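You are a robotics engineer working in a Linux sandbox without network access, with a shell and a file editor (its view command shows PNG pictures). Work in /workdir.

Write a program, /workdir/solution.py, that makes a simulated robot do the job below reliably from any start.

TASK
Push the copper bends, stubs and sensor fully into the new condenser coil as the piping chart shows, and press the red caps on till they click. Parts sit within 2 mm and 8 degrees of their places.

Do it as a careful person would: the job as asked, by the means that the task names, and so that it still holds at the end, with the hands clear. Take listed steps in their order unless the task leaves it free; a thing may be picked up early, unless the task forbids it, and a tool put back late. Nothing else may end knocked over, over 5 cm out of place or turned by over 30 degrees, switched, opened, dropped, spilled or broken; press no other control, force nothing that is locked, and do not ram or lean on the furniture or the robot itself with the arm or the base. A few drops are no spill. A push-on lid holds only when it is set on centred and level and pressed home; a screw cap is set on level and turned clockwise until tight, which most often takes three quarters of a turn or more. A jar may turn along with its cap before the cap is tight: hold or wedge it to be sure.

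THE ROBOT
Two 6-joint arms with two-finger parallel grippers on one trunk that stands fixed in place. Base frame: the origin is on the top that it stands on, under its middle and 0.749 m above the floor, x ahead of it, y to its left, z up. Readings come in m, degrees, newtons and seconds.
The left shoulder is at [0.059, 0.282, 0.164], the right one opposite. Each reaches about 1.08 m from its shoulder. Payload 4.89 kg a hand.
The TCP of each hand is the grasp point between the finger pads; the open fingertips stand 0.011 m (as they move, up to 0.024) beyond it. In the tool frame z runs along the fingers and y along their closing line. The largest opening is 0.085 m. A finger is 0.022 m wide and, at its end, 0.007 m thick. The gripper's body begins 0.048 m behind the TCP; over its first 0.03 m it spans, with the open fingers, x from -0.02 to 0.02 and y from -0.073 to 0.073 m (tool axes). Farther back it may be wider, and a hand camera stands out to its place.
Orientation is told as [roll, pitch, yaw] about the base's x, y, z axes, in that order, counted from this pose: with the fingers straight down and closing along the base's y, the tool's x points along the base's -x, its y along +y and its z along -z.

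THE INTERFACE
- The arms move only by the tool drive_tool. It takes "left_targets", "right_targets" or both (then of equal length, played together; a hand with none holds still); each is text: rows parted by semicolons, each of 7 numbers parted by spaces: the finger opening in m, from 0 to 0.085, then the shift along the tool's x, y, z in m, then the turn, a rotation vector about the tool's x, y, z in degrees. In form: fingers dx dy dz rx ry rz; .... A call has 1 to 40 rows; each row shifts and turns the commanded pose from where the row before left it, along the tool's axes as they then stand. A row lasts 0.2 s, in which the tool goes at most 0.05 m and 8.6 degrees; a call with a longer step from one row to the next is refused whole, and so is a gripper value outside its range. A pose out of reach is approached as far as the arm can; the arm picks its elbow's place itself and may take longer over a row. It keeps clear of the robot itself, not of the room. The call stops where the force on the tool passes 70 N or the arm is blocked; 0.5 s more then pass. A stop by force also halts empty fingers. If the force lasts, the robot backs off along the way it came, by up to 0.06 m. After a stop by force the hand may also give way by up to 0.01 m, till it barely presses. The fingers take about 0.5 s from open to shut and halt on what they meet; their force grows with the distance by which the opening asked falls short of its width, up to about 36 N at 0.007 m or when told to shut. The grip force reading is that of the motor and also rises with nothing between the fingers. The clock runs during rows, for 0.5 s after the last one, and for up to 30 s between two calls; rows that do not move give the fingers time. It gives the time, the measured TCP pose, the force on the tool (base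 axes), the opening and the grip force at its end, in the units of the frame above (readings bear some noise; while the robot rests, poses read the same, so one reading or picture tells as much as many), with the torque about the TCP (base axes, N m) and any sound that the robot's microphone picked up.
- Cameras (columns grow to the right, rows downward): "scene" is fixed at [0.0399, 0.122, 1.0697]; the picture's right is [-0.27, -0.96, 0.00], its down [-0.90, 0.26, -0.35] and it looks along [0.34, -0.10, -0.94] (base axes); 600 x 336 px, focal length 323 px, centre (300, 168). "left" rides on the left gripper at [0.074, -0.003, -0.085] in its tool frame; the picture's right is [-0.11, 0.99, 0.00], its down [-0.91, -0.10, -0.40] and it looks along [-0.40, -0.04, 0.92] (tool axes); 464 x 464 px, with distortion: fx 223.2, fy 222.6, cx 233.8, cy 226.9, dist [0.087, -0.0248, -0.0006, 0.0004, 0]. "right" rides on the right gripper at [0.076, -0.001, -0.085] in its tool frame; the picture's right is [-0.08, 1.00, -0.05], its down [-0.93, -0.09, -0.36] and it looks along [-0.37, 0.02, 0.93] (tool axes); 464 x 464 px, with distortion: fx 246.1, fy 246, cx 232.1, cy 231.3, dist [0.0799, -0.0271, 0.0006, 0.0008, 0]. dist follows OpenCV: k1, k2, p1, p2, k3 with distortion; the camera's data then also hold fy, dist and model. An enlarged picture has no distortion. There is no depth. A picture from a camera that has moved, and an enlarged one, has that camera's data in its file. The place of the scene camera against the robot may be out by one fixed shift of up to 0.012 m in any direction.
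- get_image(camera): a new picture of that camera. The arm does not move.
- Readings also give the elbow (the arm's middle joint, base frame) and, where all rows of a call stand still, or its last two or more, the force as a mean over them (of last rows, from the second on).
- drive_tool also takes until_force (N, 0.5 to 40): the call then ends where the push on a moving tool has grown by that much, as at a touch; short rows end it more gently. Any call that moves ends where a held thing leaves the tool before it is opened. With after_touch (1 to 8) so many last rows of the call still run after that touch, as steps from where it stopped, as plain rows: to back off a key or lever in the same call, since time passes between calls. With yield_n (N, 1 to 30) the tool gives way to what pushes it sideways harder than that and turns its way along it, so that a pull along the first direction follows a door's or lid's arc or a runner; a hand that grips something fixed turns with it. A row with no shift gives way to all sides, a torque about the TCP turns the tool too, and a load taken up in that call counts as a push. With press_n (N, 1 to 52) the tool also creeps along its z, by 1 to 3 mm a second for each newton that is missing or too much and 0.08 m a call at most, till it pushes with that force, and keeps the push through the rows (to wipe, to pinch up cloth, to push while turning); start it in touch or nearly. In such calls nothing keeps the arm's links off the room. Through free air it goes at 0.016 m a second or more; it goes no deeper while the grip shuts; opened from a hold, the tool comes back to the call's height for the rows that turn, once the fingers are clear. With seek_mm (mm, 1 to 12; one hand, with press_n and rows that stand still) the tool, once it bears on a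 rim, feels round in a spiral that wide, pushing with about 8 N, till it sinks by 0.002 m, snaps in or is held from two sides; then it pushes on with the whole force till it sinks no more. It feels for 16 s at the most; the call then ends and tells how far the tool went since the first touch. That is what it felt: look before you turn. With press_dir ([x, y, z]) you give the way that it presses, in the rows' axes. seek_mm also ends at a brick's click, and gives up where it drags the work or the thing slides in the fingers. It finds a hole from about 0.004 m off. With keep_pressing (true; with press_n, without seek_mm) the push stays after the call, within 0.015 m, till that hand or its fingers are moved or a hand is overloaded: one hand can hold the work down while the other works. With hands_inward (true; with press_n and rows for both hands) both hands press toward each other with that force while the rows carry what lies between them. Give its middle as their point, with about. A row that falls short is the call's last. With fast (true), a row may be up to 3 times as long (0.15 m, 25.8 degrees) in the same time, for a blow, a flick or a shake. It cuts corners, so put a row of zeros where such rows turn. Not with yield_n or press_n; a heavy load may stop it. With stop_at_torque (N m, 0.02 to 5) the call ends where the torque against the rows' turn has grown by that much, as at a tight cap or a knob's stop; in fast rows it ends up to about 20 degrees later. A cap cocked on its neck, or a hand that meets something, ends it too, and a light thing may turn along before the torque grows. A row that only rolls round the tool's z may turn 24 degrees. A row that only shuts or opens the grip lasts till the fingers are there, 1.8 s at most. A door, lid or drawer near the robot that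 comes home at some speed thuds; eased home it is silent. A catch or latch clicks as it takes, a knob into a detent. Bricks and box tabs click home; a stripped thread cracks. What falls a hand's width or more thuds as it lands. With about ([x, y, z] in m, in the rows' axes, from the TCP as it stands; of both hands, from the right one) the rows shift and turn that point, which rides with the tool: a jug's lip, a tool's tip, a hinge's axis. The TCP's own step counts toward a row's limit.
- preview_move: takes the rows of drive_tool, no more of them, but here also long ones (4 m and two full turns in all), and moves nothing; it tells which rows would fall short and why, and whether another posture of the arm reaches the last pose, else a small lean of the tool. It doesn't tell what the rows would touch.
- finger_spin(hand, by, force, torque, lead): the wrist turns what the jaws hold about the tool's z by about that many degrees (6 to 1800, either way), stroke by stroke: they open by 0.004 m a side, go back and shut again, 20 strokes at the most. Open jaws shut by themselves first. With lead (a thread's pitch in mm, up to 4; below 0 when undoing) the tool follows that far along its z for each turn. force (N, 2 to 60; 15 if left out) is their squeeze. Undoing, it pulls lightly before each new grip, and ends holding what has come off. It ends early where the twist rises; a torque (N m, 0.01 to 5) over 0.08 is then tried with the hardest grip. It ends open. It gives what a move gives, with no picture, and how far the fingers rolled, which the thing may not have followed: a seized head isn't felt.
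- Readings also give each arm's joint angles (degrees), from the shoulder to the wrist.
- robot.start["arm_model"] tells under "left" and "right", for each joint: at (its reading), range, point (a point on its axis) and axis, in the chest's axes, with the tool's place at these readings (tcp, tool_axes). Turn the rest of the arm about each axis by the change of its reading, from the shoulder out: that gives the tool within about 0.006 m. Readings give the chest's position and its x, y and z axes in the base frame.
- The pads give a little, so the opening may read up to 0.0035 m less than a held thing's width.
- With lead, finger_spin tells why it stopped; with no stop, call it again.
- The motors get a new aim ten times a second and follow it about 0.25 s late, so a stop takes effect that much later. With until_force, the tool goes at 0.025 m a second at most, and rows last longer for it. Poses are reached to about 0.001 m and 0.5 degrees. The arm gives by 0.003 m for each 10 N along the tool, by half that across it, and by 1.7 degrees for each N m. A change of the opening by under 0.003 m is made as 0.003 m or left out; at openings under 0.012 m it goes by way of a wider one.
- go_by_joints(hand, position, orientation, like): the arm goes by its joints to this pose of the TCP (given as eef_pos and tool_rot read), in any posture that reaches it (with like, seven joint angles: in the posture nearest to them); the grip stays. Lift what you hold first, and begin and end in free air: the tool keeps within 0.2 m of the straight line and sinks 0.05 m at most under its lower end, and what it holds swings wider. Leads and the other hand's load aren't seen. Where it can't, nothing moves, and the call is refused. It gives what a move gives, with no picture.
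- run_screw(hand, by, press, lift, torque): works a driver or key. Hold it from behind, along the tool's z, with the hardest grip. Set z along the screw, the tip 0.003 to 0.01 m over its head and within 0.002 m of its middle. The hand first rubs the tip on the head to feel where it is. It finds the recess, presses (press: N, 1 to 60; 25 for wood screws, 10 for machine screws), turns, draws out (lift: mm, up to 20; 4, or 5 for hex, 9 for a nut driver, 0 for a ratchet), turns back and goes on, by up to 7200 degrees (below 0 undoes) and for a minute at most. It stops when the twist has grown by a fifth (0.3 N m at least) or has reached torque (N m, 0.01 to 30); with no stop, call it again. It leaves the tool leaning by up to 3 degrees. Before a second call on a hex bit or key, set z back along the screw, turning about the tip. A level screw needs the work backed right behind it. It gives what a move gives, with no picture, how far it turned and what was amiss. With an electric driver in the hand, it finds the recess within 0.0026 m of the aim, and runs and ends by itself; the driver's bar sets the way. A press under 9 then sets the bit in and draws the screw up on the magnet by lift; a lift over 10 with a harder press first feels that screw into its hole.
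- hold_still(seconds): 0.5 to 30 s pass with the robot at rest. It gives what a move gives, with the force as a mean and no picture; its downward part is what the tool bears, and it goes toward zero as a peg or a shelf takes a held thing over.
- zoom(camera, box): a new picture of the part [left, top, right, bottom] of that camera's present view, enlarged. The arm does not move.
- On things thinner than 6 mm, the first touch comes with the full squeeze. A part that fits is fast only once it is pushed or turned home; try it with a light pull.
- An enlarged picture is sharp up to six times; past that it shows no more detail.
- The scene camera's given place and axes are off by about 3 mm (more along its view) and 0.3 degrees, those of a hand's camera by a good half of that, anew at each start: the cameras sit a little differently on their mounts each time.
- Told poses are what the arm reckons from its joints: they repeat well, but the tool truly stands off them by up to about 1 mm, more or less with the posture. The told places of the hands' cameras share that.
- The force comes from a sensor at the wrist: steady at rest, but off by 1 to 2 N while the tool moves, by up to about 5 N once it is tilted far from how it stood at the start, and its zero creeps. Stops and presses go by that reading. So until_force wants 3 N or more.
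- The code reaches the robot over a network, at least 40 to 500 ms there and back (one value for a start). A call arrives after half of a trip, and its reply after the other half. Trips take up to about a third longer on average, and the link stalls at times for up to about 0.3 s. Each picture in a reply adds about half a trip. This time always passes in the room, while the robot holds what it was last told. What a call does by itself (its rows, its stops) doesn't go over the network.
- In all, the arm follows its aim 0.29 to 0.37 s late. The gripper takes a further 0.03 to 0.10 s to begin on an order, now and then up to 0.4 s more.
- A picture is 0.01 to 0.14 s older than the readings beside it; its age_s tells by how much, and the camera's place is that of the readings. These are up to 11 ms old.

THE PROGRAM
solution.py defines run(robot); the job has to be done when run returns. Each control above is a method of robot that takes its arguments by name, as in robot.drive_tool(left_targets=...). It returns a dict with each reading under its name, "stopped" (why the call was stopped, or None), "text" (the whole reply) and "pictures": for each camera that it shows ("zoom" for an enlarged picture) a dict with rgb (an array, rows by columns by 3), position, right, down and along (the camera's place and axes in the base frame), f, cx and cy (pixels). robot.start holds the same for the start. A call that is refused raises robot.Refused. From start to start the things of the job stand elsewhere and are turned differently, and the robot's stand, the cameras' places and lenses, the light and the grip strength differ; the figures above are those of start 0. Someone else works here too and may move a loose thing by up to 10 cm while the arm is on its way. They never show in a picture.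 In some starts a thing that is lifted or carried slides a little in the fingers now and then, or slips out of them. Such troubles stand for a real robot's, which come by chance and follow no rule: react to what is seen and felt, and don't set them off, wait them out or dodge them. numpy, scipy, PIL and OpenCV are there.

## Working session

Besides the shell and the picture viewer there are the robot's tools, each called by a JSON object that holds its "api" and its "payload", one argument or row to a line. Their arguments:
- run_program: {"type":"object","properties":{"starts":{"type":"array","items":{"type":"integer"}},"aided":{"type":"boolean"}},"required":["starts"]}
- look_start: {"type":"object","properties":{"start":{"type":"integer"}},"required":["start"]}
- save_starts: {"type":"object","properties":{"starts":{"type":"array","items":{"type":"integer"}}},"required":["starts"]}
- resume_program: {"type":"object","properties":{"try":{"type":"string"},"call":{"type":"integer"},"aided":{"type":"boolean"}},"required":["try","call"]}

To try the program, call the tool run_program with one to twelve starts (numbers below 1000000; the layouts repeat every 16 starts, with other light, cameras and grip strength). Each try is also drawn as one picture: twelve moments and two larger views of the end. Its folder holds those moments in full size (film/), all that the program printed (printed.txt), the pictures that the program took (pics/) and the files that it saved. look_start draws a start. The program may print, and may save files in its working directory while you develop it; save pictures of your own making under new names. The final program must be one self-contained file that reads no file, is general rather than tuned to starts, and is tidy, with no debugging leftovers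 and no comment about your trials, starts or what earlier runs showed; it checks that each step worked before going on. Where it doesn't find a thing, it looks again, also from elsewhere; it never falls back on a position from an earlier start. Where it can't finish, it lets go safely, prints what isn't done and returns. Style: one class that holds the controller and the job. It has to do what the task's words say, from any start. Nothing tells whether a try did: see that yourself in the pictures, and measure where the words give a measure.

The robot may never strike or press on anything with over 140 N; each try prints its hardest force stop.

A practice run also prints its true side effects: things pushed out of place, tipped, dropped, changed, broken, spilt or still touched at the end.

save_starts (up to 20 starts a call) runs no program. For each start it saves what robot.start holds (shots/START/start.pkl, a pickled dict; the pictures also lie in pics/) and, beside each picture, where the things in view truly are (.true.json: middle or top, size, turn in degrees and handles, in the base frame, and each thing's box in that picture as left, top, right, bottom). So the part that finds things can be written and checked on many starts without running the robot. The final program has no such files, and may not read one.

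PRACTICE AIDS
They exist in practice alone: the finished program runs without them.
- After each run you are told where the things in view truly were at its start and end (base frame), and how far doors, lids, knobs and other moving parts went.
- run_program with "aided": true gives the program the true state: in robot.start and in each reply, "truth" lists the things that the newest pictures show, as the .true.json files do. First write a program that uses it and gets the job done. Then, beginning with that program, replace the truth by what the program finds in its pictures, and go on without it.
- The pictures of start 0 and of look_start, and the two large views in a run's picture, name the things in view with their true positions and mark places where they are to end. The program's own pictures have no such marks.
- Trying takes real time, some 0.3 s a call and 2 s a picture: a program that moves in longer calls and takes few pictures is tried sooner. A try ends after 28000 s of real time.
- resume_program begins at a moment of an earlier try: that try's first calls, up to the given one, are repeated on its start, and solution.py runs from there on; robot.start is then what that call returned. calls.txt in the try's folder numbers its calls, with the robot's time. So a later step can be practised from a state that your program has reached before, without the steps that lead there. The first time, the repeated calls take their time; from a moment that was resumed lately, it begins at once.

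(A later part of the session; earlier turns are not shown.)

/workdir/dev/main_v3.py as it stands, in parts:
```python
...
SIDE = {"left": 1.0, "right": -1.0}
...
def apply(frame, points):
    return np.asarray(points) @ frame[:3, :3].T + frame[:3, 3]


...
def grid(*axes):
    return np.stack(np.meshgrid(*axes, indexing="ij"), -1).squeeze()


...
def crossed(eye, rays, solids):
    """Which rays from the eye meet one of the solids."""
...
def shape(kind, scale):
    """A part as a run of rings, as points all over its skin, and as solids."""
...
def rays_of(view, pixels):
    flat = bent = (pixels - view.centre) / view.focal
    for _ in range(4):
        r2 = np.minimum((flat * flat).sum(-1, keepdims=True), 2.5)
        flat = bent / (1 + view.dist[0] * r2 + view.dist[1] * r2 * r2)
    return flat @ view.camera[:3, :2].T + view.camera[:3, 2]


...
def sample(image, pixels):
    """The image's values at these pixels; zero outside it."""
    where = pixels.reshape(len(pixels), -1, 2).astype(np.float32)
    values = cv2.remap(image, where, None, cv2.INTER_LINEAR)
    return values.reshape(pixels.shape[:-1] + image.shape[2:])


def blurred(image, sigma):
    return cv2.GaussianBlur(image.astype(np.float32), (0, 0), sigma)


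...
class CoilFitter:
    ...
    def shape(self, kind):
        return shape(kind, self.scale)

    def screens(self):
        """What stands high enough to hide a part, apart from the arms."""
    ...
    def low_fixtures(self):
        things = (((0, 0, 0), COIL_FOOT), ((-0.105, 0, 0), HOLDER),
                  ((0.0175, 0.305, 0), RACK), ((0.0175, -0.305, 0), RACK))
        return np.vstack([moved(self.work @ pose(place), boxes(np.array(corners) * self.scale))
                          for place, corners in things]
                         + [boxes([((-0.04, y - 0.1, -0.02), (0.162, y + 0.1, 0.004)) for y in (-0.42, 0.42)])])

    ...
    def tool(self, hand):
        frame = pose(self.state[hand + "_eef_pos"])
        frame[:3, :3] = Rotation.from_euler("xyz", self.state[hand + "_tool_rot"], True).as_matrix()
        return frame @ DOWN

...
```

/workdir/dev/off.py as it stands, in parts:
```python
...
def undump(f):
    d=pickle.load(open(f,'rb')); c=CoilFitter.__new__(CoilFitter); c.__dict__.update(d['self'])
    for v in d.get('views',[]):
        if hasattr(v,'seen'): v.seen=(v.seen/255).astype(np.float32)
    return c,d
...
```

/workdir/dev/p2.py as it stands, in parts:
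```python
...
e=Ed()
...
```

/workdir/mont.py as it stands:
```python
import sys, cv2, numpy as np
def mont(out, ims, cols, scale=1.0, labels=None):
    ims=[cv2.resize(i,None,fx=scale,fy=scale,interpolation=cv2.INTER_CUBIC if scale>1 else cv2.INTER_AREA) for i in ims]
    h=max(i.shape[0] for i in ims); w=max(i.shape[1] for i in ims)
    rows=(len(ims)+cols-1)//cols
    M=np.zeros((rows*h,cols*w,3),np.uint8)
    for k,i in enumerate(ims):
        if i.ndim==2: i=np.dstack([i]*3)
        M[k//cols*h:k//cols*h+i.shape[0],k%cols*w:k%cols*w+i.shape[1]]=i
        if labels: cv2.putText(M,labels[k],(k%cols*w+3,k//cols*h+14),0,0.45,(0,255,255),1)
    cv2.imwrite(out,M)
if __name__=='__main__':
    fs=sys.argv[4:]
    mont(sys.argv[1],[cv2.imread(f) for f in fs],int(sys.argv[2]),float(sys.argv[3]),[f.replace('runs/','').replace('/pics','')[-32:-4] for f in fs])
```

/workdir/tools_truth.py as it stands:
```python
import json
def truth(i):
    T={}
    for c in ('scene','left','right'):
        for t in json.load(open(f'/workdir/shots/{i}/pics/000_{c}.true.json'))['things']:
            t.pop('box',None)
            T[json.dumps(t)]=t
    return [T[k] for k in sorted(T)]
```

```bash
cd /workdir/dev && for f in hooks.py off.py t3.py t4.py t5.py show.py show2.py show3.py sum.sh lg.sh ed.py; do echo "=== $f"; cat $f; done; cat wood.json | head -c 600
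```

```text
=== hooks.py


# ---- development hooks (not part of the final program)
import pickle, time, traceback, copy
np.set_printoptions(precision=4, suppress=True, linewidth=220)
TN = {"short": "short return", "tall": "tall cross", "necked": "necked", "collared": "collared", "sensor": "coil sensor", "cap": "dust cap"}
LOG = []
MAXSET, MAXT = 14, 2000
def log(*a):
    LOG.append(' '.join(str(x) for x in a))
    open('log.txt', 'a').write(LOG[-1] + '\n')
def mm(v): return np.round(np.asarray(v) * 1000, 1)
class Rec:
    def __init__(s, r): s.r = r; s.start = r.start; s.Refused = r.Refused; s.truth = r.start.get('truth') or []; s.n = 0; s.pics = 0
    def __getattr__(s, name):
        def f(**kw):
            rep = getattr(s.r, name)(**kw); s.n += 1
            if name in ('zoom', 'get_image'): s.truth = rep.get('truth') or []; s.pics += 1
            if rep.get('stopped') and 'as much as was asked' not in rep['stopped']: log('   STOP call', s.n, rep['stopped'][:200])
            if name == 'drive_tool':
                ex = [l for l in rep['text'].split('\n') if not l.startswith(('left_', 'right_', 'right joints', 'left joints', 'chest', 't:', 'stopped', 'stops so far', 'hardest press'))]
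                if ex: log('   NOTE call', s.n, 't', rep['t'], str(ex)[:300])
            return rep
        return f
def slim(views): return [SimpleNamespace(**{k: ((v * 255).astype(np.uint8) if k == 'seen' else v) for k, v in vars(w).items() if k not in ('masks', 'warmth', 'light')}) for w in views]
class Dev(CoilFitter):
    k = 0
    def dump(s, tag, **kw):
        s.k += 1
        kw['self'] = {k: v for k, v in vars(s).items() if k != 'robot'}
        kw['self']['state'] = {k: v for k, v in s.state.items() if k != 'pictures'}
        kw['truth'] = s.robot.truth; kw['call'] = s.robot.n
        kw['self']['lens'] = {k: SimpleNamespace(**dict(vars(v), rgb=np.zeros(v.rgb.shape[:2] + (0,)))) for k, v in s.lens.items()}
        pickle.dump(kw, open('%03d_%s.pkl' % (s.k, tag), 'wb'))
    def true(s, kind, p):
        c = [t for t in s.robot.truth if TN[kind] in t['name']]
        if not c: return None
        t = min(c, key=lambda t: norm(np.array(t['centre']) - p))
        return t if norm(np.array(t['centre']) - p) < 0.03 else None
    def cmp(s, kind, T):
        p = apply(T, s.shape(kind).middle); t = s.true(kind, p)
        tilt = np.degrees(np.arccos(np.clip(T[2, 2], -1, 1))); yaw = np.degrees(np.arctan2(T[1, 0], T[0, 0]))
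        o = f'{kind} at {mm(p)} tilt {tilt:.1f}'
        if t: o += f' ERR {mm(p - t["centre"])} truetilt {t["tilt"]}' + (f' dyaw {(yaw - t["yaw"] + 90) % 180 - 90:.1f}' if kind in SPAN else '')
        return o
    def fit_coil(s, views, coil, rim_height=None):
        s.dump('coil', views=views, coil=coil, rim=rim_height)
        r = super().fit_coil(views, coil, rim_height); log('coil', r[0], mm(r[1][:3, 3]), turn_of(r[1]), rim_height); return r
    def locate_chart(s, view):
        s.dump('chart', views=[view]); r = super().locate_chart(view); log('chart', (inv(s.work) @ r[0])[:3, 3], s.decode_chart(r[1]) is not None); return r
    def find_parts(s, views):
        s.dump('survey', views=slim(views)); t = time.process_time()
        r = super().find_parts(views)
        log('survey', s.k, 'call', s.robot.n, 'cpu %.1f' % (time.process_time() - t))
        for p in r: log('    S %.2f' % p.quality, s.cmp(p.kind, p.pose))
        return r
    def best_fit(s, guesses, shifts, views, spread):
        r = super().best_fit(guesses, shifts, views, spread)
        s.dump('held' if s.held else 'fit', views=slim(views), guesses=guesses, shifts=shifts, spread=spread, result=r)
        if s.held:
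            d = r.pose @ inv(s.held.pose)
            log('  held', s.k, 'q %.2f' % r.quality, 'foot moved', mm((r.pose - s.held.pose)[:3, 3]), np.round(turn_of(d), 1), s.cmp(r.kind, s.tool(s.worker) @ r.pose))
        else: log('  fit', s.k, len(views), 'q %.2f' % r.quality, s.cmp(r.kind, r.pose))
        return r
    def handle(s, part, kinds):
        log('HANDLE', part.kind, mm(s.middle(part)), 'call', s.robot.n, 't', s.state['t'], 'cpu %.0f' % time.process_time())
        return super().handle(part, kinds)
    def pick(s, part, grip):
        log('  pick', grip.hand, 'w', mm(grip.width), 'cost %.1f' % grip.cost, 'tooltilt %.0f' % np.degrees(np.arccos(min(1, -grip.tool[2, 2]))), 'room', mm(s.room(grip, s.obstacles(but=part))), 'q', np.round(joints_for(grip.hand, grip.tool)), 'call', s.robot.n)
        super().pick(part, grip); log('  picked', mm(s.state[grip.hand + '_opening']), 't', s.state['t'])
    def feel_down(s, hand, goal, force):
        r = super().feel_down(hand, goal, force); log('  feel', mm(s.tool(hand)[:3, 3] - (s.tgt if s.tgt is not None else goal)[:3, 3]), s.state[hand + '_wrist_force']); return r
    tgt = None
    def insert(s, placing):
        log('  insert', placing.slot.label, 'tooltilt %.0f' % np.degrees(np.arccos(min(1, -placing.tool[2, 2]))), 'room', mm(s.room(placing, s.obstacles())), 'call', s.robot.n); s.tgt = placing.tool
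        try: r = super().insert(placing)
        finally: s.tgt = None
        if not r: log('  INSERT FAILED')
        return r
    def set_down(s, rest):
        log('  SETDOWN', mm(rest.pose[:3, 3]), 'upright' if rest.pose[2, 2] > .9 else 'lying', 'call', s.robot.n); return super().set_down(rest)
    top = None
    def press(s, hand, force):
        a = s.tool(hand)[:3, 3]; c = s.clicks; r = super().press(hand, force)
        if s.top is not None: log('  press', s.pk, hand, 'from', mm(a - s.top), 'to', mm(s.tool(hand)[:3, 3] - s.top), s.state[hand + '_wrist_force'], 'click' if s.clicks > c else '')
        return r
    def press_home(s, hand, slot):
        s.top = apply(s.seat(hand, slot), (0, 0, HEIGHT[slot.kind] * s.scale + fingertip(0))); s.pk = slot.kind
        try: return super().press_home(hand, slot)
        finally: s.top = None
    nset = 0
    def attempt(s, step, *a):
        if s.nset > MAXSET or s.state['t'] > MAXT: raise KeyError('abort')
        try: step(*a); return True
        except RuntimeError as e:
            s.nset += 1
            log('SETBACK', e, 'call', s.robot.n, 't', s.state['t'], [f.name for f in traceback.extract_tb(e.__traceback__)][1:]); s.dump('setback'); return False
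    def final(s):
        if not s.robot.truth or not s.slots: return
        seen = {}
        for h, y in (('left', 0.1), ('right', -0.1)):
            s.set_gap(h, WIDE); s.travel(h, s.work @ downward((0.0, y, 0.25)))
            for dy in (-0.05, 0.05):
                s.look(h, apply(s.work, (0, y + dy, 0.1)), 0.08)
                for i, sl in enumerate(s.slots):
                    t = s.true(sl.kind, apply(s.work @ sl.pose, s.shape(sl.kind).middle))
                    if t: seen[i] = t
        for i, sl in enumerate(s.slots):
            t = seen.get(i)
            log('FINAL', sl.kind, sl.label, *((mm(t['centre'] - apply(s.work @ sl.pose, s.shape(sl.kind).middle)), t['tilt'], t['foot_top_z']) if t else ['MISSING']))
def run(robot):
    t = time.time(); d = Dev(Rec(robot))
    try:
        d.run(); log('END', sum(s.home for s in d.slots), 'calls', d.robot.n, 'pics', d.robot.pics, 't', d.state['t'], 'real %.0f cpu %.0f' % (time.time() - t, time.process_time()))
        d.final()
    except Exception:
        log(traceback.format_exc()); print('CRASH'); d.dump('crash')
=== off.py
import sys, os; os.environ['OMP_NUM_THREADS']='1'; os.environ['OPENBLAS_NUM_THREADS']='1'
sys.path[:0]=['/workdir/dev','/workdir']
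import pickle, glob, time, json
import main as M
from main import *
from mont import mont
from tools_truth import truth
np.set_printoptions(precision=4, suppress=True, linewidth=220)
def mm(v): return np.round(np.asarray(v) * 1000, 1)
KN={"short return bend":"short","tall crossover bend":"tall","necked liquid stub":"necked","collared gas stub":"collared","blue coil sensor":"sensor","red dust cap":"cap"}
def layout(i):
    P=[]
    for s in range(i%16,56,16):
        for t in truth(s):
            if t['name'] in KN and all(norm(np.array(t['centre'])-p['centre'])>.01 for p in P): P.append(t)
    return P
def fresh(s):
    return CoilFitter(SimpleNamespace(start=pickle.load(open(f'/workdir/shots/{s}/start.pkl','rb'))))
def undump(f):
    d=pickle.load(open(f,'rb')); c=CoilFitter.__new__(CoilFitter); c.__dict__.update(d['self'])
    for v in d.get('views',[]):
        if hasattr(v,'seen'): v.seen=(v.seen/255).astype(np.float32)
    return c,d
_W={}
def woods(f):
    dd=os.path.dirname(f)
    if dd not in _W:
        if os.path.exists(dd+'/wood.json'): _W[dd]=json.load(open(dd+'/wood.json'))
        else:
            L=[undump(g) for g in sorted(glob.glob(dd+'/*_coil.pkl'))]; L=[(c,d) for c,d in L if d['rim'] is not None]
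            _W[dd]={h:float(c.bench_warmth(d['views'])) for h,(c,d) in zip(('right','left'),L)}; json.dump(_W[dd],open(dd+'/wood.json','w'))
    return _W[dd]
def load(f):
    """undump with the colours marked"""
    c,d=undump(f); c.random=np.random.default_rng(0)
    if not getattr(c,'wood',None): c.wood=woods(f)
    if '_survey' in f:
        for v in d['views']: c.mark_parts(v,v.camera[:3,3]*[1,1,0]+[.075,0,0],c.wood[min(SIDE,key=lambda h:abs(c.lens[h].focal[0]-v.focal[0]))])
    elif '_held' in f:
        for v in d['views']: c.mark_colours(v,np.array([0,0,.03]),min(c.wood[OTHER[c.worker]],.15))
    elif '_fit' in f:
        if 'point' not in d: d['point']=np.mean([apply(fr,c.shape(k).middle) for k,fr in d['guesses']],0)
        h=min(SIDE,key=lambda h:norm((c.tool(h)@c.mount[h]-d['views'][-1].camera)[:3,3]))
        for v in d['views']: c.mark_parts(v,d['point'],c.wood[h])
    return c,d
=== t3.py
"""regression: coil spotting and close fits"""
from off import *
from multiprocessing import Pool
def true(d,c,kind,p):
    L=[t for t in d['truth'] if t['name'] in KN]
    t=min(L,key=lambda t:norm(t['centre']-p),default=None)
    return t if t and norm(t['centre']-p)<.025 else None
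def one(f):
    c,d=load(f); r=c.fit_resting(d['point'],d['views'])
    p=c.middle(r); t=true(d,c,r.kind,p)
    return f[8:-8],r.kind,round(float(r.quality),2),mm(p),round(float(np.degrees(np.arccos(np.clip(r.pose[2,2],-1,1))))),t
if __name__=='__main__':
    fs=sorted(sum((glob.glob(f'../runs/{a}/*_fit.pkl') for a in sys.argv[1:]),[])); Q={}; done=set()
    for f,k,q,p,tilt,t in Pool(2).imap(one,fs):
        key=(f[:-4],k,tuple(np.round(p[:2]/20)))
        if t is None: Q.setdefault('none '+k,[]).append(q)
        else: Q.setdefault(k,[]).append(q)
        if key in done: continue
        if t is None:
            if q>.55: print(f,k,q,p,tilt,'NO TRUTH'); done.add(key)
        elif KN[t['name']]!=k or norm(p-mm(t['centre']))>2.3 or abs(min(tilt,180-tilt)-min(t['tilt'],180-t['tilt']))>4 or q<.7: print(f,k,q,p-mm(t['centre']),tilt,t['tilt'],KN[t['name']]); done.add(key)
    for k in sorted(Q): print(k,len(Q[k]),np.percentile(Q[k],[0,10,50,90,100]))
=== t4.py
"""regression: first surveys"""
from off import *
from multiprocessing import Pool
def one(f):
    s=int(f.split('start')[1].split('/')[0]); c,d=load(f)
    P=c.find_parts(d['views']); L=layout(s); o=[]; lo=1
    for p in P:
        t=min(L,key=lambda t:norm(t['centre']-c.middle(p))); e=c.middle(p)-t['centre']; w=apply(inv(c.work),c.middle(p))
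        if norm(e)<.02:
            lo=min(lo,p.quality)
            if norm(e)>.007 or KN[t['name']]!=p.kind or (p.kind!='cap' and (p.pose[2,2]<.5)!=(t['tilt']>45)): o.append(f"{KN[t['name']]}->{p.kind}{'(lying)'*int(p.pose[2,2]<.5)} {p.quality:.2f} e{norm(e)*1000:.0f}")
        elif w[1]<.42: o.append(f"+{p.kind} {p.quality:.2f} {np.round(w[:2]*1000)}")
    o+=[f"MISS {KN[t['name']]} {np.round(apply(inv(c.work),t['centre'])[:2]*1000)}" for t in L if min(norm(t['centre']-c.middle(p)) for p in P)>.02]
    return f'{s}: n{len(P)}/{len(L)} lo {lo:.2f} '+'; '.join(o)
if __name__=='__main__':
    fs=[sorted(glob.glob(d+'/*_survey.pkl'))[:1] for a in sys.argv[1:] for d in sorted(glob.glob('../runs/'+a))]
    for r in Pool(2).imap(one,sum(fs,[])): print(r)
=== t5.py
from off import *
for d_ in sorted(glob.glob('../runs/'+sys.argv[1])):
    R={}
    for f in sorted(glob.glob(d_+'/*_held.pkl')):
        c,d=undump(f); r=d['result']; h=c.worker
        p=c.middle(r)
        T=[t for t in d['truth'] if KN.get(t['name'])==r.kind and t['centre'][2]>.17]
        if not T: continue
        tl=c.tool(h); R.setdefault(h,[]).append(np.r_[apply(tl,p)-T[0]['centre'],apply(tl@c.held.pose,c.shape(r.kind).middle)-T[0]['centre']])
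    for h in R: print(d_[8:],h[0],len(R[h]),'fit,prior',mm(np.median(R[h],0)),'sd',mm(np.std(R[h],0)),'trim',mm(c.trim[OTHER[h]][:3,3]),np.round(turn_of(c.trim[OTHER[h]]),2))
=== show.py
"""show.py pkl... : views with the fitted outline and masks"""
from off import *
CROP=float(os.environ.get('CROP',.065))
def panels(c,d,r=None,masks=True,size=300):
    r=r or d['result']; out=[]
    for v in d['views']:
        im=v.rgb[...,::-1].copy()
        pts=project(v,apply(r.pose,c.outline(r.kind,r.pose,v)[0]))
        for q in pts[::2]: cv2.circle(im,tuple(int(x) for x in q),1,(0,255,0),-1)
        out.append(im)
        if masks:
            m=np.dstack([v.blue,v.warm,v.red*v.warm])*200+(1-v.seen[...,None])*55
            out.append(m.astype(np.uint8))
        ctr=pts.mean(0); k=size/(CROP*pixels_per_metre(v,r.pose[:3,3])); A=np.array([[k,0,size/2-k*ctr[0]],[0,k,size/2-k*ctr[1]]])
        out[-1]=cv2.warpAffine(out[-1],A,(size,size)); out[-2]=cv2.warpAffine(v.rgb[...,::-1].copy(),A,(size,size))
        for q in pts[::2]@A[:,:2].T+A[:,2]:
            for j in (-1,-2): cv2.circle(out[j],tuple(int(x+.5) for x in q),0,(255,255,255),-1)
    return out
if __name__=='__main__':
    ims=[];lab=[]
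    for a in sys.argv[1:]:
        run,s,k=a.split(':'); f=glob.glob(f'/workdir/runs/{int(run):03d}_start{s}/{int(k):03d}_*.pkl')[0]
        c,d=load(f)
        if os.environ.get('REFIT') and '_fit' in f: d['result']=c.fit_resting(d['point'],d['views'])
        P=panels(c,d)[:4]; ims+=P; lab+=[a+' %s %.2f'%(d['result'].kind,d['result'].quality)]*len(P)
    mont('/workdir/pics/a.png',ims,4,labels=lab)
=== show2.py
"""show2.py run:start:x:y (coil frame mm) : survey crops"""
from off import *
ims=[]
for a in sys.argv[1:]:
    run,s,x,y=a.split(':')[:4]; k=int((a.split(':')+[0])[4]); c,d=load(sorted(glob.glob(f'../runs/{int(run):03d}_start{s}/*_survey.pkl'))[k])
    p=apply(c.work,(float(x)/1000,float(y)/1000,.02))
    V=sorted(d['views'],key=lambda v:norm(v.camera[:3,3]-p)-sample(v.seen,project(v,p[None]))[0])[:3]
    for v in V:
        q=project(v,p); k=3.; A=np.array([[k,0,100-k*q[0]],[0,k,100-k*q[1]]])
        m=(np.dstack([v.blue,v.warm,v.red*v.warm])*200+(1-v.seen[...,None])*55).astype(np.uint8)
        ims+=[cv2.warpAffine(i,A,(200,200)) for i in (v.rgb[...,::-1].copy(),m)]
mont('../pics/a.png',ims,6)
=== show3.py
"""show3.py size x,y,z ... : close views of a coil-frame point with the boxes drawn"""
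from off import *
if not os.path.exists('/tmp/cams.pkl'):
    I=[]
    for f in sorted(glob.glob('../runs/012_start[1256789]*/*_fit.pkl')+glob.glob('../runs/012_start[1256789]*/00[35]_coil.pkl')+glob.glob('../runs/010_*/*_fit.pkl')):
        c,d=undump(f)
        for i,v in enumerate(d['views']): I.append((f,i,c.work,SimpleNamespace(camera=v.camera,focal=v.focal,centre=v.centre,dist=v.dist,size=v.rgb.shape[0])))
    pickle.dump(I,open('/tmp/cams.pkl','wb'))
I=pickle.load(open('/tmp/cams.pkl','rb')); size=float(sys.argv[1])/1000; ims=[]; lab=[]; N=int(os.environ.get('N',3)); PX=400
for a in sys.argv[2:]:
    p0=np.array([float(x) for x in a.split(',')])/1000; C=[]
    for f,i,W,v in I:
        p=apply(W,p0); q=project(v,p); m=min(q.min(),v.size-q.max())/pixels_per_metre(v,p)
        if m>size*.3 and 'coil' not in f: C.append((-pixels_per_metre(v,p)*min(m/size*2,1),f,i,unit(apply(inv(W),v.camera[:3,3])-p0)))
    C.sort(key=lambda x:x[0]); K=[]
    for x in C:
        if all(x[3]@k[3]<.93 for k in K): K.append(x)
    for _,f,i,_ in (K*3)[:N]:
        c,d=undump(f); v=d['views'][i]; p=apply(c.work,p0); ctr=project(v,p); k=PX/(size*pixels_per_metre(v,p)); A=np.array([[k,0,PX/2-k*ctr[0]],[0,k,PX/2-k*ctr[1]]])
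        im=cv2.warpAffine((255*(v.rgb[...,::-1]/255)**.7).astype(np.uint8),A,(PX,PX))
        for lo,hi in list(np.array(COIL_FOOT+COIL_TOP[:1])*c.scale):
            P=grid(*zip(lo,hi)).reshape(-1,3); Q=project(v,apply(c.work,P))@A[:,:2].T+A[:,2]
            for a_,b_ in itertools.combinations(range(8),2):
                if a_^b_ in (1,2,4): cv2.line(im,tuple(int(x) for x in Q[a_]),tuple(int(x) for x in Q[b_]),(0,255,0),1)
        ims.append(im); lab.append(f[8:-8]+' s%.3f'%c.scale)
mont('../pics/a.png',ims,3,labels=lab)
=== sum.sh
#!/bin/bash
# sum.sh NNN : one block per try
for d in /workdir/runs/$1_*; do echo "== $(basename $d) $(grep -h ^END $d/log.txt) | home $(grep -c '^FINAL.*\[' $d/log.txt)"; grep -h -E "SETBACK|STOP call|FAILED|SETDOWN|Error|NOTE" $d/log.txt | grep -v -e "heard: snap'" -e "it sank" | cut -c1-${2:-150} | head -${3:-8}; done
=== lg.sh
#!/bin/bash
# lg.sh run start fromcall lines
awk -v c=$3 '{ if (match($0,/call [0-9]+/)) { n=substr($0,RSTART+5,RLENGTH-5)+0; if (n>=c) f=1 } } f' /workdir/runs/$1_start$2/log.txt | grep -v -e "^    S" -e "hardest press" -e "heard: snap" -e FINAL -e picked ${5:+-e "^  feel" -e "^  press"} | sed -e "s/'handle', 'handle', //" -e "s/  */ /g" | cut -c1-150 | head -$4
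=== ed.py
class Ed:
    def __init__(s,f='/workdir/dev/main.py'): s.f=f; s.s=open(f).read()
    def rep(s,a,b,n=1):
        assert s.s.count(a)==n,(s.s.count(a),a); s.s=s.s.replace(a,b)
    def span(s,a,b,new):
        assert s.s.count(a)==1,(s.s.count(a),a); i=s.s.index(a); j=s.s.index(b,i+len(a)); s.s=s.s[:i]+new+s.s[j:]
    def fn(s,name,new):
        """replace the def (with its decorators) of this name"""
        import ast
        n=[n for n in ast.walk(ast.parse(s.s)) if isinstance(n,ast.FunctionDef) and n.name==name and (n.col_offset==4)==(new.startswith('    ') or new=='') and n.col_offset<=4]
        assert len(n)==1,(name,len(n)); n=n[0]; L=s.s.split('\n')
        a=min([n.lineno]+[d.lineno for d in n.decorator_list])-1
        L[a:n.end_lineno+(new=='')]=new.rstrip('\n').split('\n') if new else []; s.s='\n'.join(L)
    def save(s):
        compile(s.s,s.f,'exec'); open(s.f,'w').write(s.s)cat: wood.json: No such file or directory
```

```bash
cd /workdir/dev && cat sim.py why.py; ls ../runs | tr '\n' ' '; ls ../runs/014_*26* | head -80 | tr '\n' ' '
```

```text
"""kinematic Monte-Carlo of the planner: sim.py first last [slip probability]"""
from off import *
import traceback
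from multiprocessing import Pool
LAY=pickle.load(open('/workdir/dev/lay.pkl','rb')); PLANS=[o['plan'] for o in LAY.values() if o['plan']]
PS=float(sys.argv[3]) if len(sys.argv)>3 else 0
class Refused(Exception): pass
class Bot:
    Refused=Refused
    def __init__(s,seed):
        s.start=pickle.load(open(f'/workdir/shots/{seed%56}/start.pkl','rb')); s.st=dict(s.start); s.floor=-1; s.width=0; s.slip=None; s.t=0; s.n=0
    def drive_tool(s,left_targets=None,right_targets=None,until_force=None,**kw):
        h='left' if left_targets else 'right'; stop=None; c=s.c; s.n+=1
        for r in (left_targets or right_targets).split(';'):
            r=[float(x) for x in r.split()]; assert norm(r[1:4])<=.05 and norm(r[4:])<=8.6
            s.cmd[h]=s.cmd[h]@pose(r[1:4],r[4:]); s.t+=.2
            if until_force and s.cmd[h][2,3]<s.floor: s.cmd[h][2,3]=s.floor; stop='touch'; break
            if s.slip and s.t>s.slip and c.held: s.slip=None; s.width=0; c.drop(); s.st[c.worker+'_opening']=0; stop='the held thing left the tool'; break
        T=s.cmd[h].copy(); f=max(s.floor-T[2,3],0)/.00037; T[2,3]=max(T[2,3],s.floor); s.t+=.7
        q=joints_for(h,T)
        if q is None: c.log.append('UNREACHABLE '+str([f.name for f in traceback.extract_stack()][-7:-1])); q=np.delete(s.st[h+'_joint angles'],2)
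        s.st=dict(s.st,**{h+'_eef_pos':T[:3,3],h+'_tool_rot':Rotation.from_matrix((T@DOWN)[:3,:3]).as_euler('xyz',True),h+'_joint angles':np.insert(q,2,0),h+'_opening':max(r[0],s.width if h==c.worker else 0),h+'_wrist_force':[0,0,f],'stopped':stop,'t':s.t})
        return s.st
class Sim(CoilFitter):
    def __init__(s,seed):
        b=Bot(seed); super().__init__(b); b.c=s; b.cmd={h:s.tool(h) for h in SIDE}; s.log=[]; s.rng=r=np.random.default_rng(seed); s.downs=0; s.drops=0
        L=LAY[seed%13]; W=L['work']; s.sc=L['scale']
        if seed%13==4: W=W@pose((0,-.031*s.sc,0))
        s.W=W if seed<13 else pose((r.uniform(.28,.37),r.choice([r.uniform(-.16,.03),r.uniform(-.3,.05)]),r.uniform(-.012,0)),(0,0,r.uniform(-7,7)))
        s.C=L['chart'] if seed<13 and L['chart'] is not None else s.W@pose((r.uniform(.18,.205),r.uniform(-.08,.08),0),(0,0,r.uniform(-4,4)))@pose(turn=(0,30,0))
        s.plan=PLANS[seed%len(PLANS)]; s.L=L; s.W0=W; s.seed=seed
    def populate(s):
        s.T=[]; need=['short']*8+['tall','necked','collared','cap']*2+['sensor']
        for k,p,yaw,tilt,ft in s.L['parts']:
            if k not in need: continue
            w=apply(inv(s.W0),p); z=ft[0]-s.W0[2,3]; z=.008 if abs(w[0]-.016)<.1 and .24<abs(w[1])<.372 or abs(w[0])<.05 and abs(w[1])<.2 else 0
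            st=np.eye(4) if tilt<45 else s.stances(k)[-24]
            F=s.W@inv(s.W0)@pose((*p[:2],s.W0[2,3]+z),(0,0,yaw))@st
            if s.seed<13 or distances(apply(F,s.shape(k).skin[::5]),s.screens()).min()>.012 and norm(abs(F[:2,3])-[.06,.42])>.135 and F[0,3]>.11: s.T.append(SimpleNamespace(kind=k,pose=F)); need.remove(k)
        for k in need:
            while 1:
                F=s.W@pose((s.rng.uniform(-.15,.2),s.rng.uniform(-.42,.42),0),(0,0,s.rng.uniform(0,360)))
                if s.free(k,F)>.03: break
            s.T.append(SimpleNamespace(kind=k,pose=F))
    def free(s,k,F):
        P=s.parts; s.parts=s.T; o=s.obstacles(); s.parts=P
        return distances(apply(F,s.shape(k).skin[::5]),o).min()
    def drop(s):
        k=s.held.kind; p=s.robot.cmd[s.worker][:3,3]; r=s.rng; s.drops+=1; w=apply(inv(s.W),p)
        if abs(w[0])<.04 and abs(w[1])<.2: s.log.append('over coil')
        for i in range(10000):
            st=s.stances(k)[-24] if k!='cap' else [s.stances(k)[-24],np.eye(4),pose((0,0,.017*s.scale),(180,0,0))][r.integers(3)]
            F=pose((*(p[:2]+r.normal(0,.02+i*1e-4,2)),s.W[2,3]),(0,0,r.uniform(0,360)))@st; w=apply(inv(s.W)@F,s.shape(k).middle)
            if abs(w[0]-.016)<.1 and .245<abs(w[1])<.367: F=raised(F,.0181)
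            if s.free(k,F)>0: break
        s.T.append(SimpleNamespace(kind=k,pose=F))
    def look(s,hand,point=None,radius=0): return SimpleNamespace(camera=s.tool(hand)@s.mount[hand])
    def look_down(s,hand,point,radius=None): return s.look(hand)
    def look_at_held(s,hand): return None
    def spot_coil(s,v): return np.r_[s.W[:3,3]+[0,0,RIM_HEIGHT*s.sc],turn_of(s.W)[2],s.sc]
    def fit_coil(s,views,coil,rim=None):
        if rim and len(views)<6: s.log.append(f'calib views {len(views)}')
        return coil,np.eye(4)
    def calibrate(s,h,coil):
        s.robot.floor=coil[2]+fingertip(0)
        try: return super().calibrate(h,coil)
        finally: s.robot.floor=-1
    def locate_chart(s,v): return s.C,None
    def decode_chart(s,f): return s.plan
    def read_chart(s): super().read_chart(); s.populate()
    def find_parts(s,views):
        if len(views)<12: s.log.append(f'survey views {len(views)}')
        return [SimpleNamespace(kind=t.kind,pose=t.pose,quality=.8,examined=False) for t in s.T]
    def fit_resting(s,colour,point,views,*a):
        t=min(s.T,key=lambda t:norm(s.middle(t)-point)); return SimpleNamespace(kind=t.kind,pose=t.pose,quality=.9)
    def best_fit(s,*a): return SimpleNamespace(pose=s.held.pose@pose(s.rng.normal(0,.0003,3),s.rng.normal(0,.7,3)),quality=.9)
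    def refine(s,k,f,*a): return f
    def edges(s,*a): return [[]]
    def pick(s,part,grip):
        s.robot.width=grip.width; s.picking=part; super().pick(part,grip)
    def set_gap(s,h,gap):
        if gap==0 and s.robot.width and not s.held:
            s.T.remove(min(s.T,key=lambda t:norm(s.middle(t)-s.middle(s.picking)))) if 0 else None
            t=min(s.T,key=lambda t:norm(s.middle(t)-s.middle(s.picking))); s.T=[x for x in s.T if x is not t]
            s.robot.slip=s.robot.t+1.5+s.rng.uniform(0,8) if s.rng.random()<PS else None
        super().set_gap(h,gap)
    def let_go(s,*a): s.robot.width=0; s.robot.slip=None; super().let_go(*a)
    def floored(s,z,f,*a):
        s.robot.floor=z
        try: return f(*a)
        finally: s.robot.floor=-1
    def insert(s,p): return s.floored(p.tool[2,3],super().insert,p)
    def travel(s,*a):
        z=s.robot.floor; s.robot.floor=-1; super().travel(*a); s.robot.floor=z
    def set_down(s,r): s.downs+=1; k=s.held.kind; s.floored(r.tool[2,3],super().set_down,r); s.T.append(SimpleNamespace(kind=k,pose=r.pose))
    def press_home(s,h,slot): s.clicks+=slot.kind=='cap'; s.floored(s.seat(h,slot)[2,3]+HEIGHT[slot.kind]*s.scale+fingertip(0),super().press_home,h,slot)
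    def plan_grip(s,part):
        t=time.process_time()
        try: r=super().plan_grip(part)
        except RuntimeError: s.why(part); raise
        t=time.process_time()-t; ro=s.room(r,s.obstacles(but=part))
        if t>15: s.log.append(f'slow {part.kind} {t:.0f}s')
        if ro<.002 and s.seed<13: s.log.append(f'tight {part.kind} {mm(ro)}')
        return r
    def why(s,part):
        so=s.obstacles(but=part); G=s.grips(part.kind,part.pose); R=np.array([s.room(g,so) for g in G])
        m=f'  grips {len(G)} with room {(R>=.001).sum()} best {mm(R.max()) if len(R) else None} near '+str([(p.kind,np.round(mm((s.middle(p)-s.middle(part))[:2])).tolist()) for p in s.parts if 0<norm(s.middle(p)-s.middle(part))<.07])
        if m not in s.log: s.log.append(m)
        pickle.dump(({k:v for k,v in vars(s).items() if k!='robot'},part),open(f'/tmp/why{s.seed}_{part.kind}.pkl','wb'))
    def attempt(s,step,*a):
        try: step(*a); return True
        except RuntimeError as e:
            if not s.held: s.robot.width=0
            w=''
            if a and hasattr(a[0],'pose'): F=inv(s.W)@a[0].pose; w=f'{np.round(mm(apply(F,s.shape(a[0].kind).middle)))} z{np.round(F[:3,2],1)} base{np.round(mm(s.middle(a[0])[:2]))}'
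            m=f'{e} {[f.name for f in traceback.extract_tb(e.__traceback__)][2:]} {w}'
            if m not in s.log: s.log.append(m)
            return False
def one(seed):
    import io,contextlib
    t=time.process_time(); c=Sim(seed)
    with contextlib.redirect_stdout(io.StringIO()):
        try: c.run()
        except Exception: c.log.insert(0,'CRASH '+traceback.format_exc()[-500:])
    return f'{seed}: home {sum(x.home for x in c.slots)} y {c.W[1,3]:.2f} t {c.robot.t:.0f} cpu {time.process_time()-t:.0f} drops {c.drops} downs {c.downs}'+''.join('\n     '+l for l in c.log[:5])
if __name__=='__main__':
    for r in Pool(2).imap_unordered(one,range(int(sys.argv[1]),int(sys.argv[2]))):
        print(r,flush=True)
        if 'CRASH' in r: break
from off import *
st,part=pickle.load(open(f'/tmp/why{sys.argv[1]}.pkl','rb')); c=CoilFitter.__new__(CoilFitter); c.__dict__.update(st)
so=c.obstacles(but=part); G=c.grips(part.kind,part.pose); R=np.array([c.room(g,so) for g in G]); seen=set(); n=0
for i in np.argsort(-R):
    g=G[i]; key=(g.hand,round(g.width,3),tuple(np.round(g.tool[:3,0],1)))
    if key in seen: continue
    seen.add(key); n+=1
    if n>int(sys.argv[2]): break
    q=joints_for(g.hand,g.tool); sh,el,wr,_=arm_frames(g.hand,q); hb=hand_balls(g.gap); P=apply(g.tool,hb[:,:3]); d=distances(P,so)-hb[:,3]; k=d.argmin()
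    j=np.argmin([distances(P[k:k+1],s[None])[0] for s in so]); up=np.vstack([arm_base(g.hand), moved(sh, link_solids()[0])])
    print(g.hand,'w',mm(g.width),'room',mm([c.clearance(g.hand,raised(g.tool,h),g.gap,so) for h in (0,.015,.035,.06)]),'q',np.round(q),'z',np.round(g.tool[:3,2],1),'hand',mm(d[k]),'ball',np.round(mm(hb[k])),'solid',np.round(mm(apply(inv(c.work),so[j,9:12]))),'guard',mm(spacing(g.tool,HAND_GUARD,up)),'wr',mm(spacing(wr,link_balls()[2],np.vstack([so,up]))))
002_start1 003_start0 006_start0 007_start10 007_start15 007_start30 007_start4 008_start0 009_start0 010_start0 011_start0 012_start1 012_start10 012_start11 012_start12 012_start2 012_start3 012_start4 012_start5 012_start6 012_start7 012_start8 012_start9 013_start0 013_start1 014_start13 014_start14 014_start16 014_start17 014_start18 014_start20 014_start21 014_start22 014_start23 014_start26 014_start27 014_start31 001_coil.pkl 002_coil.pkl 003_coil.pkl 004_coil.pkl 005_coil.pkl 006_chart.pkl 007_survey.pkl 008_fit.pkl 009_held.pkl 010_fit.pkl 011_held.pkl 012_fit.pkl 013_held.pkl 014_fit.pkl 015_held.pkl 016_fit.pkl 017_held.pkl 018_fit.pkl 019_held.pkl 020_fit.pkl 021_setback.pkl 022_survey.pkl 023_fit.pkl 024_held.pkl 025_held.pkl 026_held.pkl 027_fit.pkl 028_held.pkl 029_held.pkl 030_fit.pkl 031_held.pkl 032_fit.pkl 033_held.pkl 034_fit.pkl 035_held.pkl 036_held.pkl 037_held.pkl 038_fit.pkl 039_held.pkl 040_fit.pkl 041_held.pkl 042_fit.pkl 043_held.pkl 044_fit.pkl 045_held.pkl 046_held.pkl 047_held.pkl 048_fit.pkl 049_held.pkl 050_held.pkl 051_held.pkl 052_fit.pkl 053_held.pkl 054_held.pkl 055_held.pkl 056_fit.pkl 057_held.pkl 058_fit.pkl 059_held.pkl 060_fit.pkl 061_held.pkl 062_fit.pkl 063_fit.pkl 064_held.pkl 065_fit.pkl 066_fit.pkl 067_held.pkl 068_held.pkl 069_setback.pkl 070_survey.pkl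 071_fit.pkl 072_held.pkl 073_fit.pkl 074_held.pkl 075_held.pkl 076_survey.pkl 077_survey.pkl 078_survey.pkl 079_fit.pkl 080_held.pkl 
```

```bash
cd /workdir/dev && cat > /tmp/w1.py <<'EOF'
from off import *
def ww(c,v):
    log=np.log(blurred(v.rgb,2)[::4,::4].reshape(-1,3)+8)
    pix=grid(np.arange(0,v.rgb.shape[0],4),np.arange(0,v.rgb.shape[1],4))[...,::-1].reshape(-1,2)
    r=rays_of(v,pix); e=v.camera[:3,3]; P=e+r*((c.work[2,3]-e[2])/r[:,2])[:,None]; W=apply(inv(c.work),P)
    ok=(r[:,2]<0)&~crossed(e,r,np.vstack([c.screens(),c.low_fixtures()]))&(W[:,0]>-.12)&(W[:,0]<.3)&(abs(W[:,1])<.42)
    if hasattr(v,'seen'): ok&=sample(v.seen,pix)>.9
    if ok.sum()<50: return None
    L=log[ok]; return np.round([np.median(L[:,0]-L[:,1]),np.median(L[:,1]-L[:,2]),np.median(L.mean(1))],2)
for run in ('014_start26','014_start16','014_start22'):
    print(run)
    f=sorted(glob.glob(f'../runs/{run}/*_survey.pkl'))[0]; c,d=undump(f)
    print(' survey',[tuple(ww(c,v)) if ww(c,v) is not None else None for v in d['views']].__repr__().replace('np.float32','').replace('(','').replace('))',' |').replace(')',''))
    for f in sorted(glob.glob(f'../runs/{run}/*_fit.pkl'))[:12]:
        c,d=undump(f); h=min(SIDE,key=lambda h:norm((c.tool(h)@c.mount[h]-d['views'][-1].camera)[:3,3]))
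        print('  ',h,[ww(c,v) for v in d['views']])
EOF
PYTHONPATH=. python /tmp/w1.py; sed -n '/def mark_colours/,/def look_down/p' main_v3.py
```

```text
    def mark_colours(view, point):
        """Adds maps of where the view shows copper, red and blue things about as far off as point."""
        detail = pixels_per_metre(view, point)
        log = np.log(blurred(view.rgb, 0.7 if detail < 1500 else 1.2) + 8)
        view.warmth, yellow = log[..., 0] - log[..., 1], log[..., 1] - log[..., 2]
        window = np.ones((int(0.012 * detail) * 2 + 1,) * 2, np.uint8)
        ground = cv2.morphologyEx(cv2.medianBlur(view.warmth, 5), cv2.MORPH_OPEN, window)
        wood = (view.warmth > 0) & (view.warmth + yellow > 0.45) & (view.warmth - ground < 0.1)
        ground = np.maximum(ground, np.percentile(ground[wood], 30) if wood.mean() > 0.1 else 0.15)
        warm, red = ramp(view.warmth - ground, 0.07, 0.19), ramp(view.warmth - 1.5 * yellow, 0.1, 0.4)
        view.masks = {"warm": warm, "red": warm * red, "blue": ramp(-view.warmth - yellow, 0.05, 0.35)}
        view.light, view.ground = log.mean(2), ground

    def mark_parts(self, view, point):
        """Marks the colours, with a tube's gleams and dark bore, but without the coil's blue foot."""
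        self.mark_colours(view, point)
        warm, blue, detail = view.masks["warm"], view.masks["blue"], pixels_per_metre(view, point)
        gleam = ramp(cv2.morphologyEx(view.light, cv2.MORPH_TOPHAT, disc(0.005 * detail)), 0.2, 0.35)
        whole = np.maximum(warm, gleam * cv2.dilate(warm, disc(0.0025 * detail)) * (1 - blue))
        view.masks["warm"] = cv2.morphologyEx(whole, cv2.MORPH_CLOSE, disc(0.0045 * detail))
        added = view.masks["warm"] - warm
        view.warmth += added * np.maximum(view.ground + 0.2 - view.warmth, 0)
        plate = shown(view, moved(self.work, boxes(np.array(COIL_FOOT) * self.scale, 0.002))) > 0
        tint = blurred(view.rgb[..., 2], 1) - blurred(view.rgb[..., 0], 1)
        paint = tint[plate & (blue * view.seen > 0.5)]
        if len(paint):
            blue[plate] *= ramp(tint[plate] / np.percentile(paint, 70), 1.3, 1.7)

    def look_down(self, hand, point, radius=None):Traceback (most recent call last):
  File "/tmp/w1.py", line 1, in <module>
    from off import *
  File "/workdir/dev/off.py", line 4, in <module>
    import main as M
  File "/workdir/dev/main.py", line 16, in <module>
    import cv2
ModuleNotFoundError: No module named 'cv2'
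```

```bash
cd /workdir/dev && which -a python python3; python3 -c "import cv2; print(cv2.__version__)"; echo $PYTHONPATH; cp /tmp/w1.py w1.py; python3 w1.py
```

```text
/bin/python
/bin/python3
4.12.0
014_start26
 survey [0.33, 0.26, 4.8 |, 0.32, 0.25, 4.96 |, 0.32, 0.25, 4.88 |, 0.32, 0.25, 4.9 |, 0.31, 0.24, 4.93 |, 0.32, 0.24, 4.79 |, 0.35, 0.25, 4.97 |, 0.34, 0.24, 5.07 |, 0.34, 0.25, 5.01 |, 0.34, 0.25, 5.08 |, 0.35, 0.26, 5.07 |, 0.34, 0.26, 5.01 |]
   left [array([0.18, 0.37, 4.69], dtype=float32), array([0.15, 0.35, 4.83], dtype=float32)]
   left [array([0.18, 0.37, 4.66], dtype=float32), array([0.15, 0.32, 4.81], dtype=float32)]
   left [array([0.17, 0.38, 4.77], dtype=float32), array([0.14, 0.32, 4.88], dtype=float32)]
   right [array([0.19, 0.39, 4.45], dtype=float32), array([0.17, 0.38, 5.04], dtype=float32)]
   right [array([0.16, 0.36, 4.86], dtype=float32), array([0.17, 0.38, 4.98], dtype=float32)]
   right [array([0.14, 0.34, 5.13], dtype=float32), array([0.18, 0.37, 4.82], dtype=float32)]
   right [array([0.18, 0.39, 4.79], dtype=float32), array([0.16, 0.36, 5.  ], dtype=float32)]
   right [array([0.19, 0.38, 4.57], dtype=float32), array([0.16, 0.35, 4.98], dtype=float32)]
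   right [array([0.15, 0.34, 5.07], dtype=float32), array([0.18, 0.37, 4.82], dtype=float32)]
   right [array([0.14, 0.34, 5.04], dtype=float32), array([0.18, 0.38, 4.89], dtype=float32)]
   right [array([0.15, 0.35, 5.13], dtype=float32), array([0.17, 0.39, 4.91], dtype=float32)]
   right [array([0.15, 0.35, 5.1 ], dtype=float32), array([0.17, 0.39, 4.84], dtype=float32)]
014_start16
 survey [0.16, 0.3, 4.83 |, 0.16, 0.3, 4.82 |, 0.15, 0.29, 4.87 |, 0.16, 0.29, 4.77 |, 0.15, 0.28, 4.88 |, 0.15, 0.27, 4.89 |, -0.03, 0.42, 4.89 |, -0.03, 0.42, 4.7 |, -0.03, 0.42, 4.79 |, -0.03, 0.43, 4.87 |, -0.03, 0.43, 4.93 |, -0.03, 0.42, 4.78 |]
   left [array([0.07, 0.51, 4.56], dtype=float32), array([0.07, 0.46, 4.66], dtype=float32)]
   left [array([0.07, 0.52, 4.7 ], dtype=float32), array([0.07, 0.51, 4.6 ], dtype=float32)]
   left [array([0.07, 0.52, 4.56], dtype=float32), array([0.06, 0.44, 4.72], dtype=float32)]
   left [array([0.07, 0.52, 4.64], dtype=float32), array([0.06, 0.46, 4.79], dtype=float32)]
   right [array([0.02, 0.5 , 4.79], dtype=float32), array([0.02, 0.47, 4.64], dtype=float32)]
   right [array([0.02, 0.48, 4.67], dtype=float32), array([0.01, 0.46, 4.94], dtype=float32)]
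   right [array([0.01, 0.43, 4.97], dtype=float32), array([0.02, 0.47, 4.43], dtype=float32)]
   left [array([0.07, 0.47, 4.43], dtype=float32), array([0.08, 0.51, 4.75], dtype=float32)]
   left [array([0.07, 0.53, 4.64], dtype=float32), array([0.05, 0.44, 4.91], dtype=float32)]
   right [array([0.02, 0.48, 4.93], dtype=float32), array([0.01, 0.45, 5.  ], dtype=float32)]
   right [array([0.01, 0.43, 4.75], dtype=float32), array([0.02, 0.48, 4.67], dtype=float32)]
   right [array([0.02, 0.48, 4.66], dtype=float32), array([0.  , 0.44, 4.95], dtype=float32)]
014_start22
 survey [0.1, 0.31, 5.11 |, 0.1, 0.31, 5.02 |, 0.09, 0.3, 5.04 |, 0.09, 0.3, 5.06 |, 0.09, 0.29, 5.0 |, 0.09, 0.29, 5.09 |, 0.06, 0.37, 4.96 |, 0.06, 0.36, 4.75 |, 0.06, 0.36, 4.91 |, 0.06, 0.37, 4.83 |, 0.06, 0.38, 5.05 |, 0.06, 0.37, 4.94 |]
   left [array([0.1 , 0.4 , 4.74], dtype=float32), array([0.08, 0.31, 4.85], dtype=float32)]
   left [array([0.1 , 0.37, 4.84], dtype=float32), array([0.11, 0.37, 4.78], dtype=float32)]
   left [array([0.1 , 0.4 , 4.88], dtype=float32), array([0.09, 0.36, 4.96], dtype=float32)]
   left [array([0.08, 0.31, 4.92], dtype=float32), array([0.09, 0.39, 4.57], dtype=float32)]
   right [array([0.06, 0.36, 4.63], dtype=float32), array([0.05, 0.35, 4.97], dtype=float32)]
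   right [array([0.05, 0.32, 5.02], dtype=float32), array([0.06, 0.37, 4.89], dtype=float32)]
   right [array([0.05, 0.31, 4.99], dtype=float32), array([0.07, 0.37, 4.65], dtype=float32)]
   right [array([0.06, 0.37, 4.63], dtype=float32), array([0.04, 0.31, 4.93], dtype=float32)]
   right [array([0.05, 0.33, 5.09], dtype=float32), array([0.07, 0.37, 4.72], dtype=float32)]
   left [array([0.08, 0.32, 4.92], dtype=float32), array([0.09, 0.41, 4.47], dtype=float32)]
   left [array([0.1 , 0.4 , 4.81], dtype=float32), array([0.09, 0.38, 4.8 ], dtype=float32)]
   left [array([0.1 , 0.4 , 4.88], dtype=float32), array([0.08, 0.34, 4.98], dtype=float32)]
```

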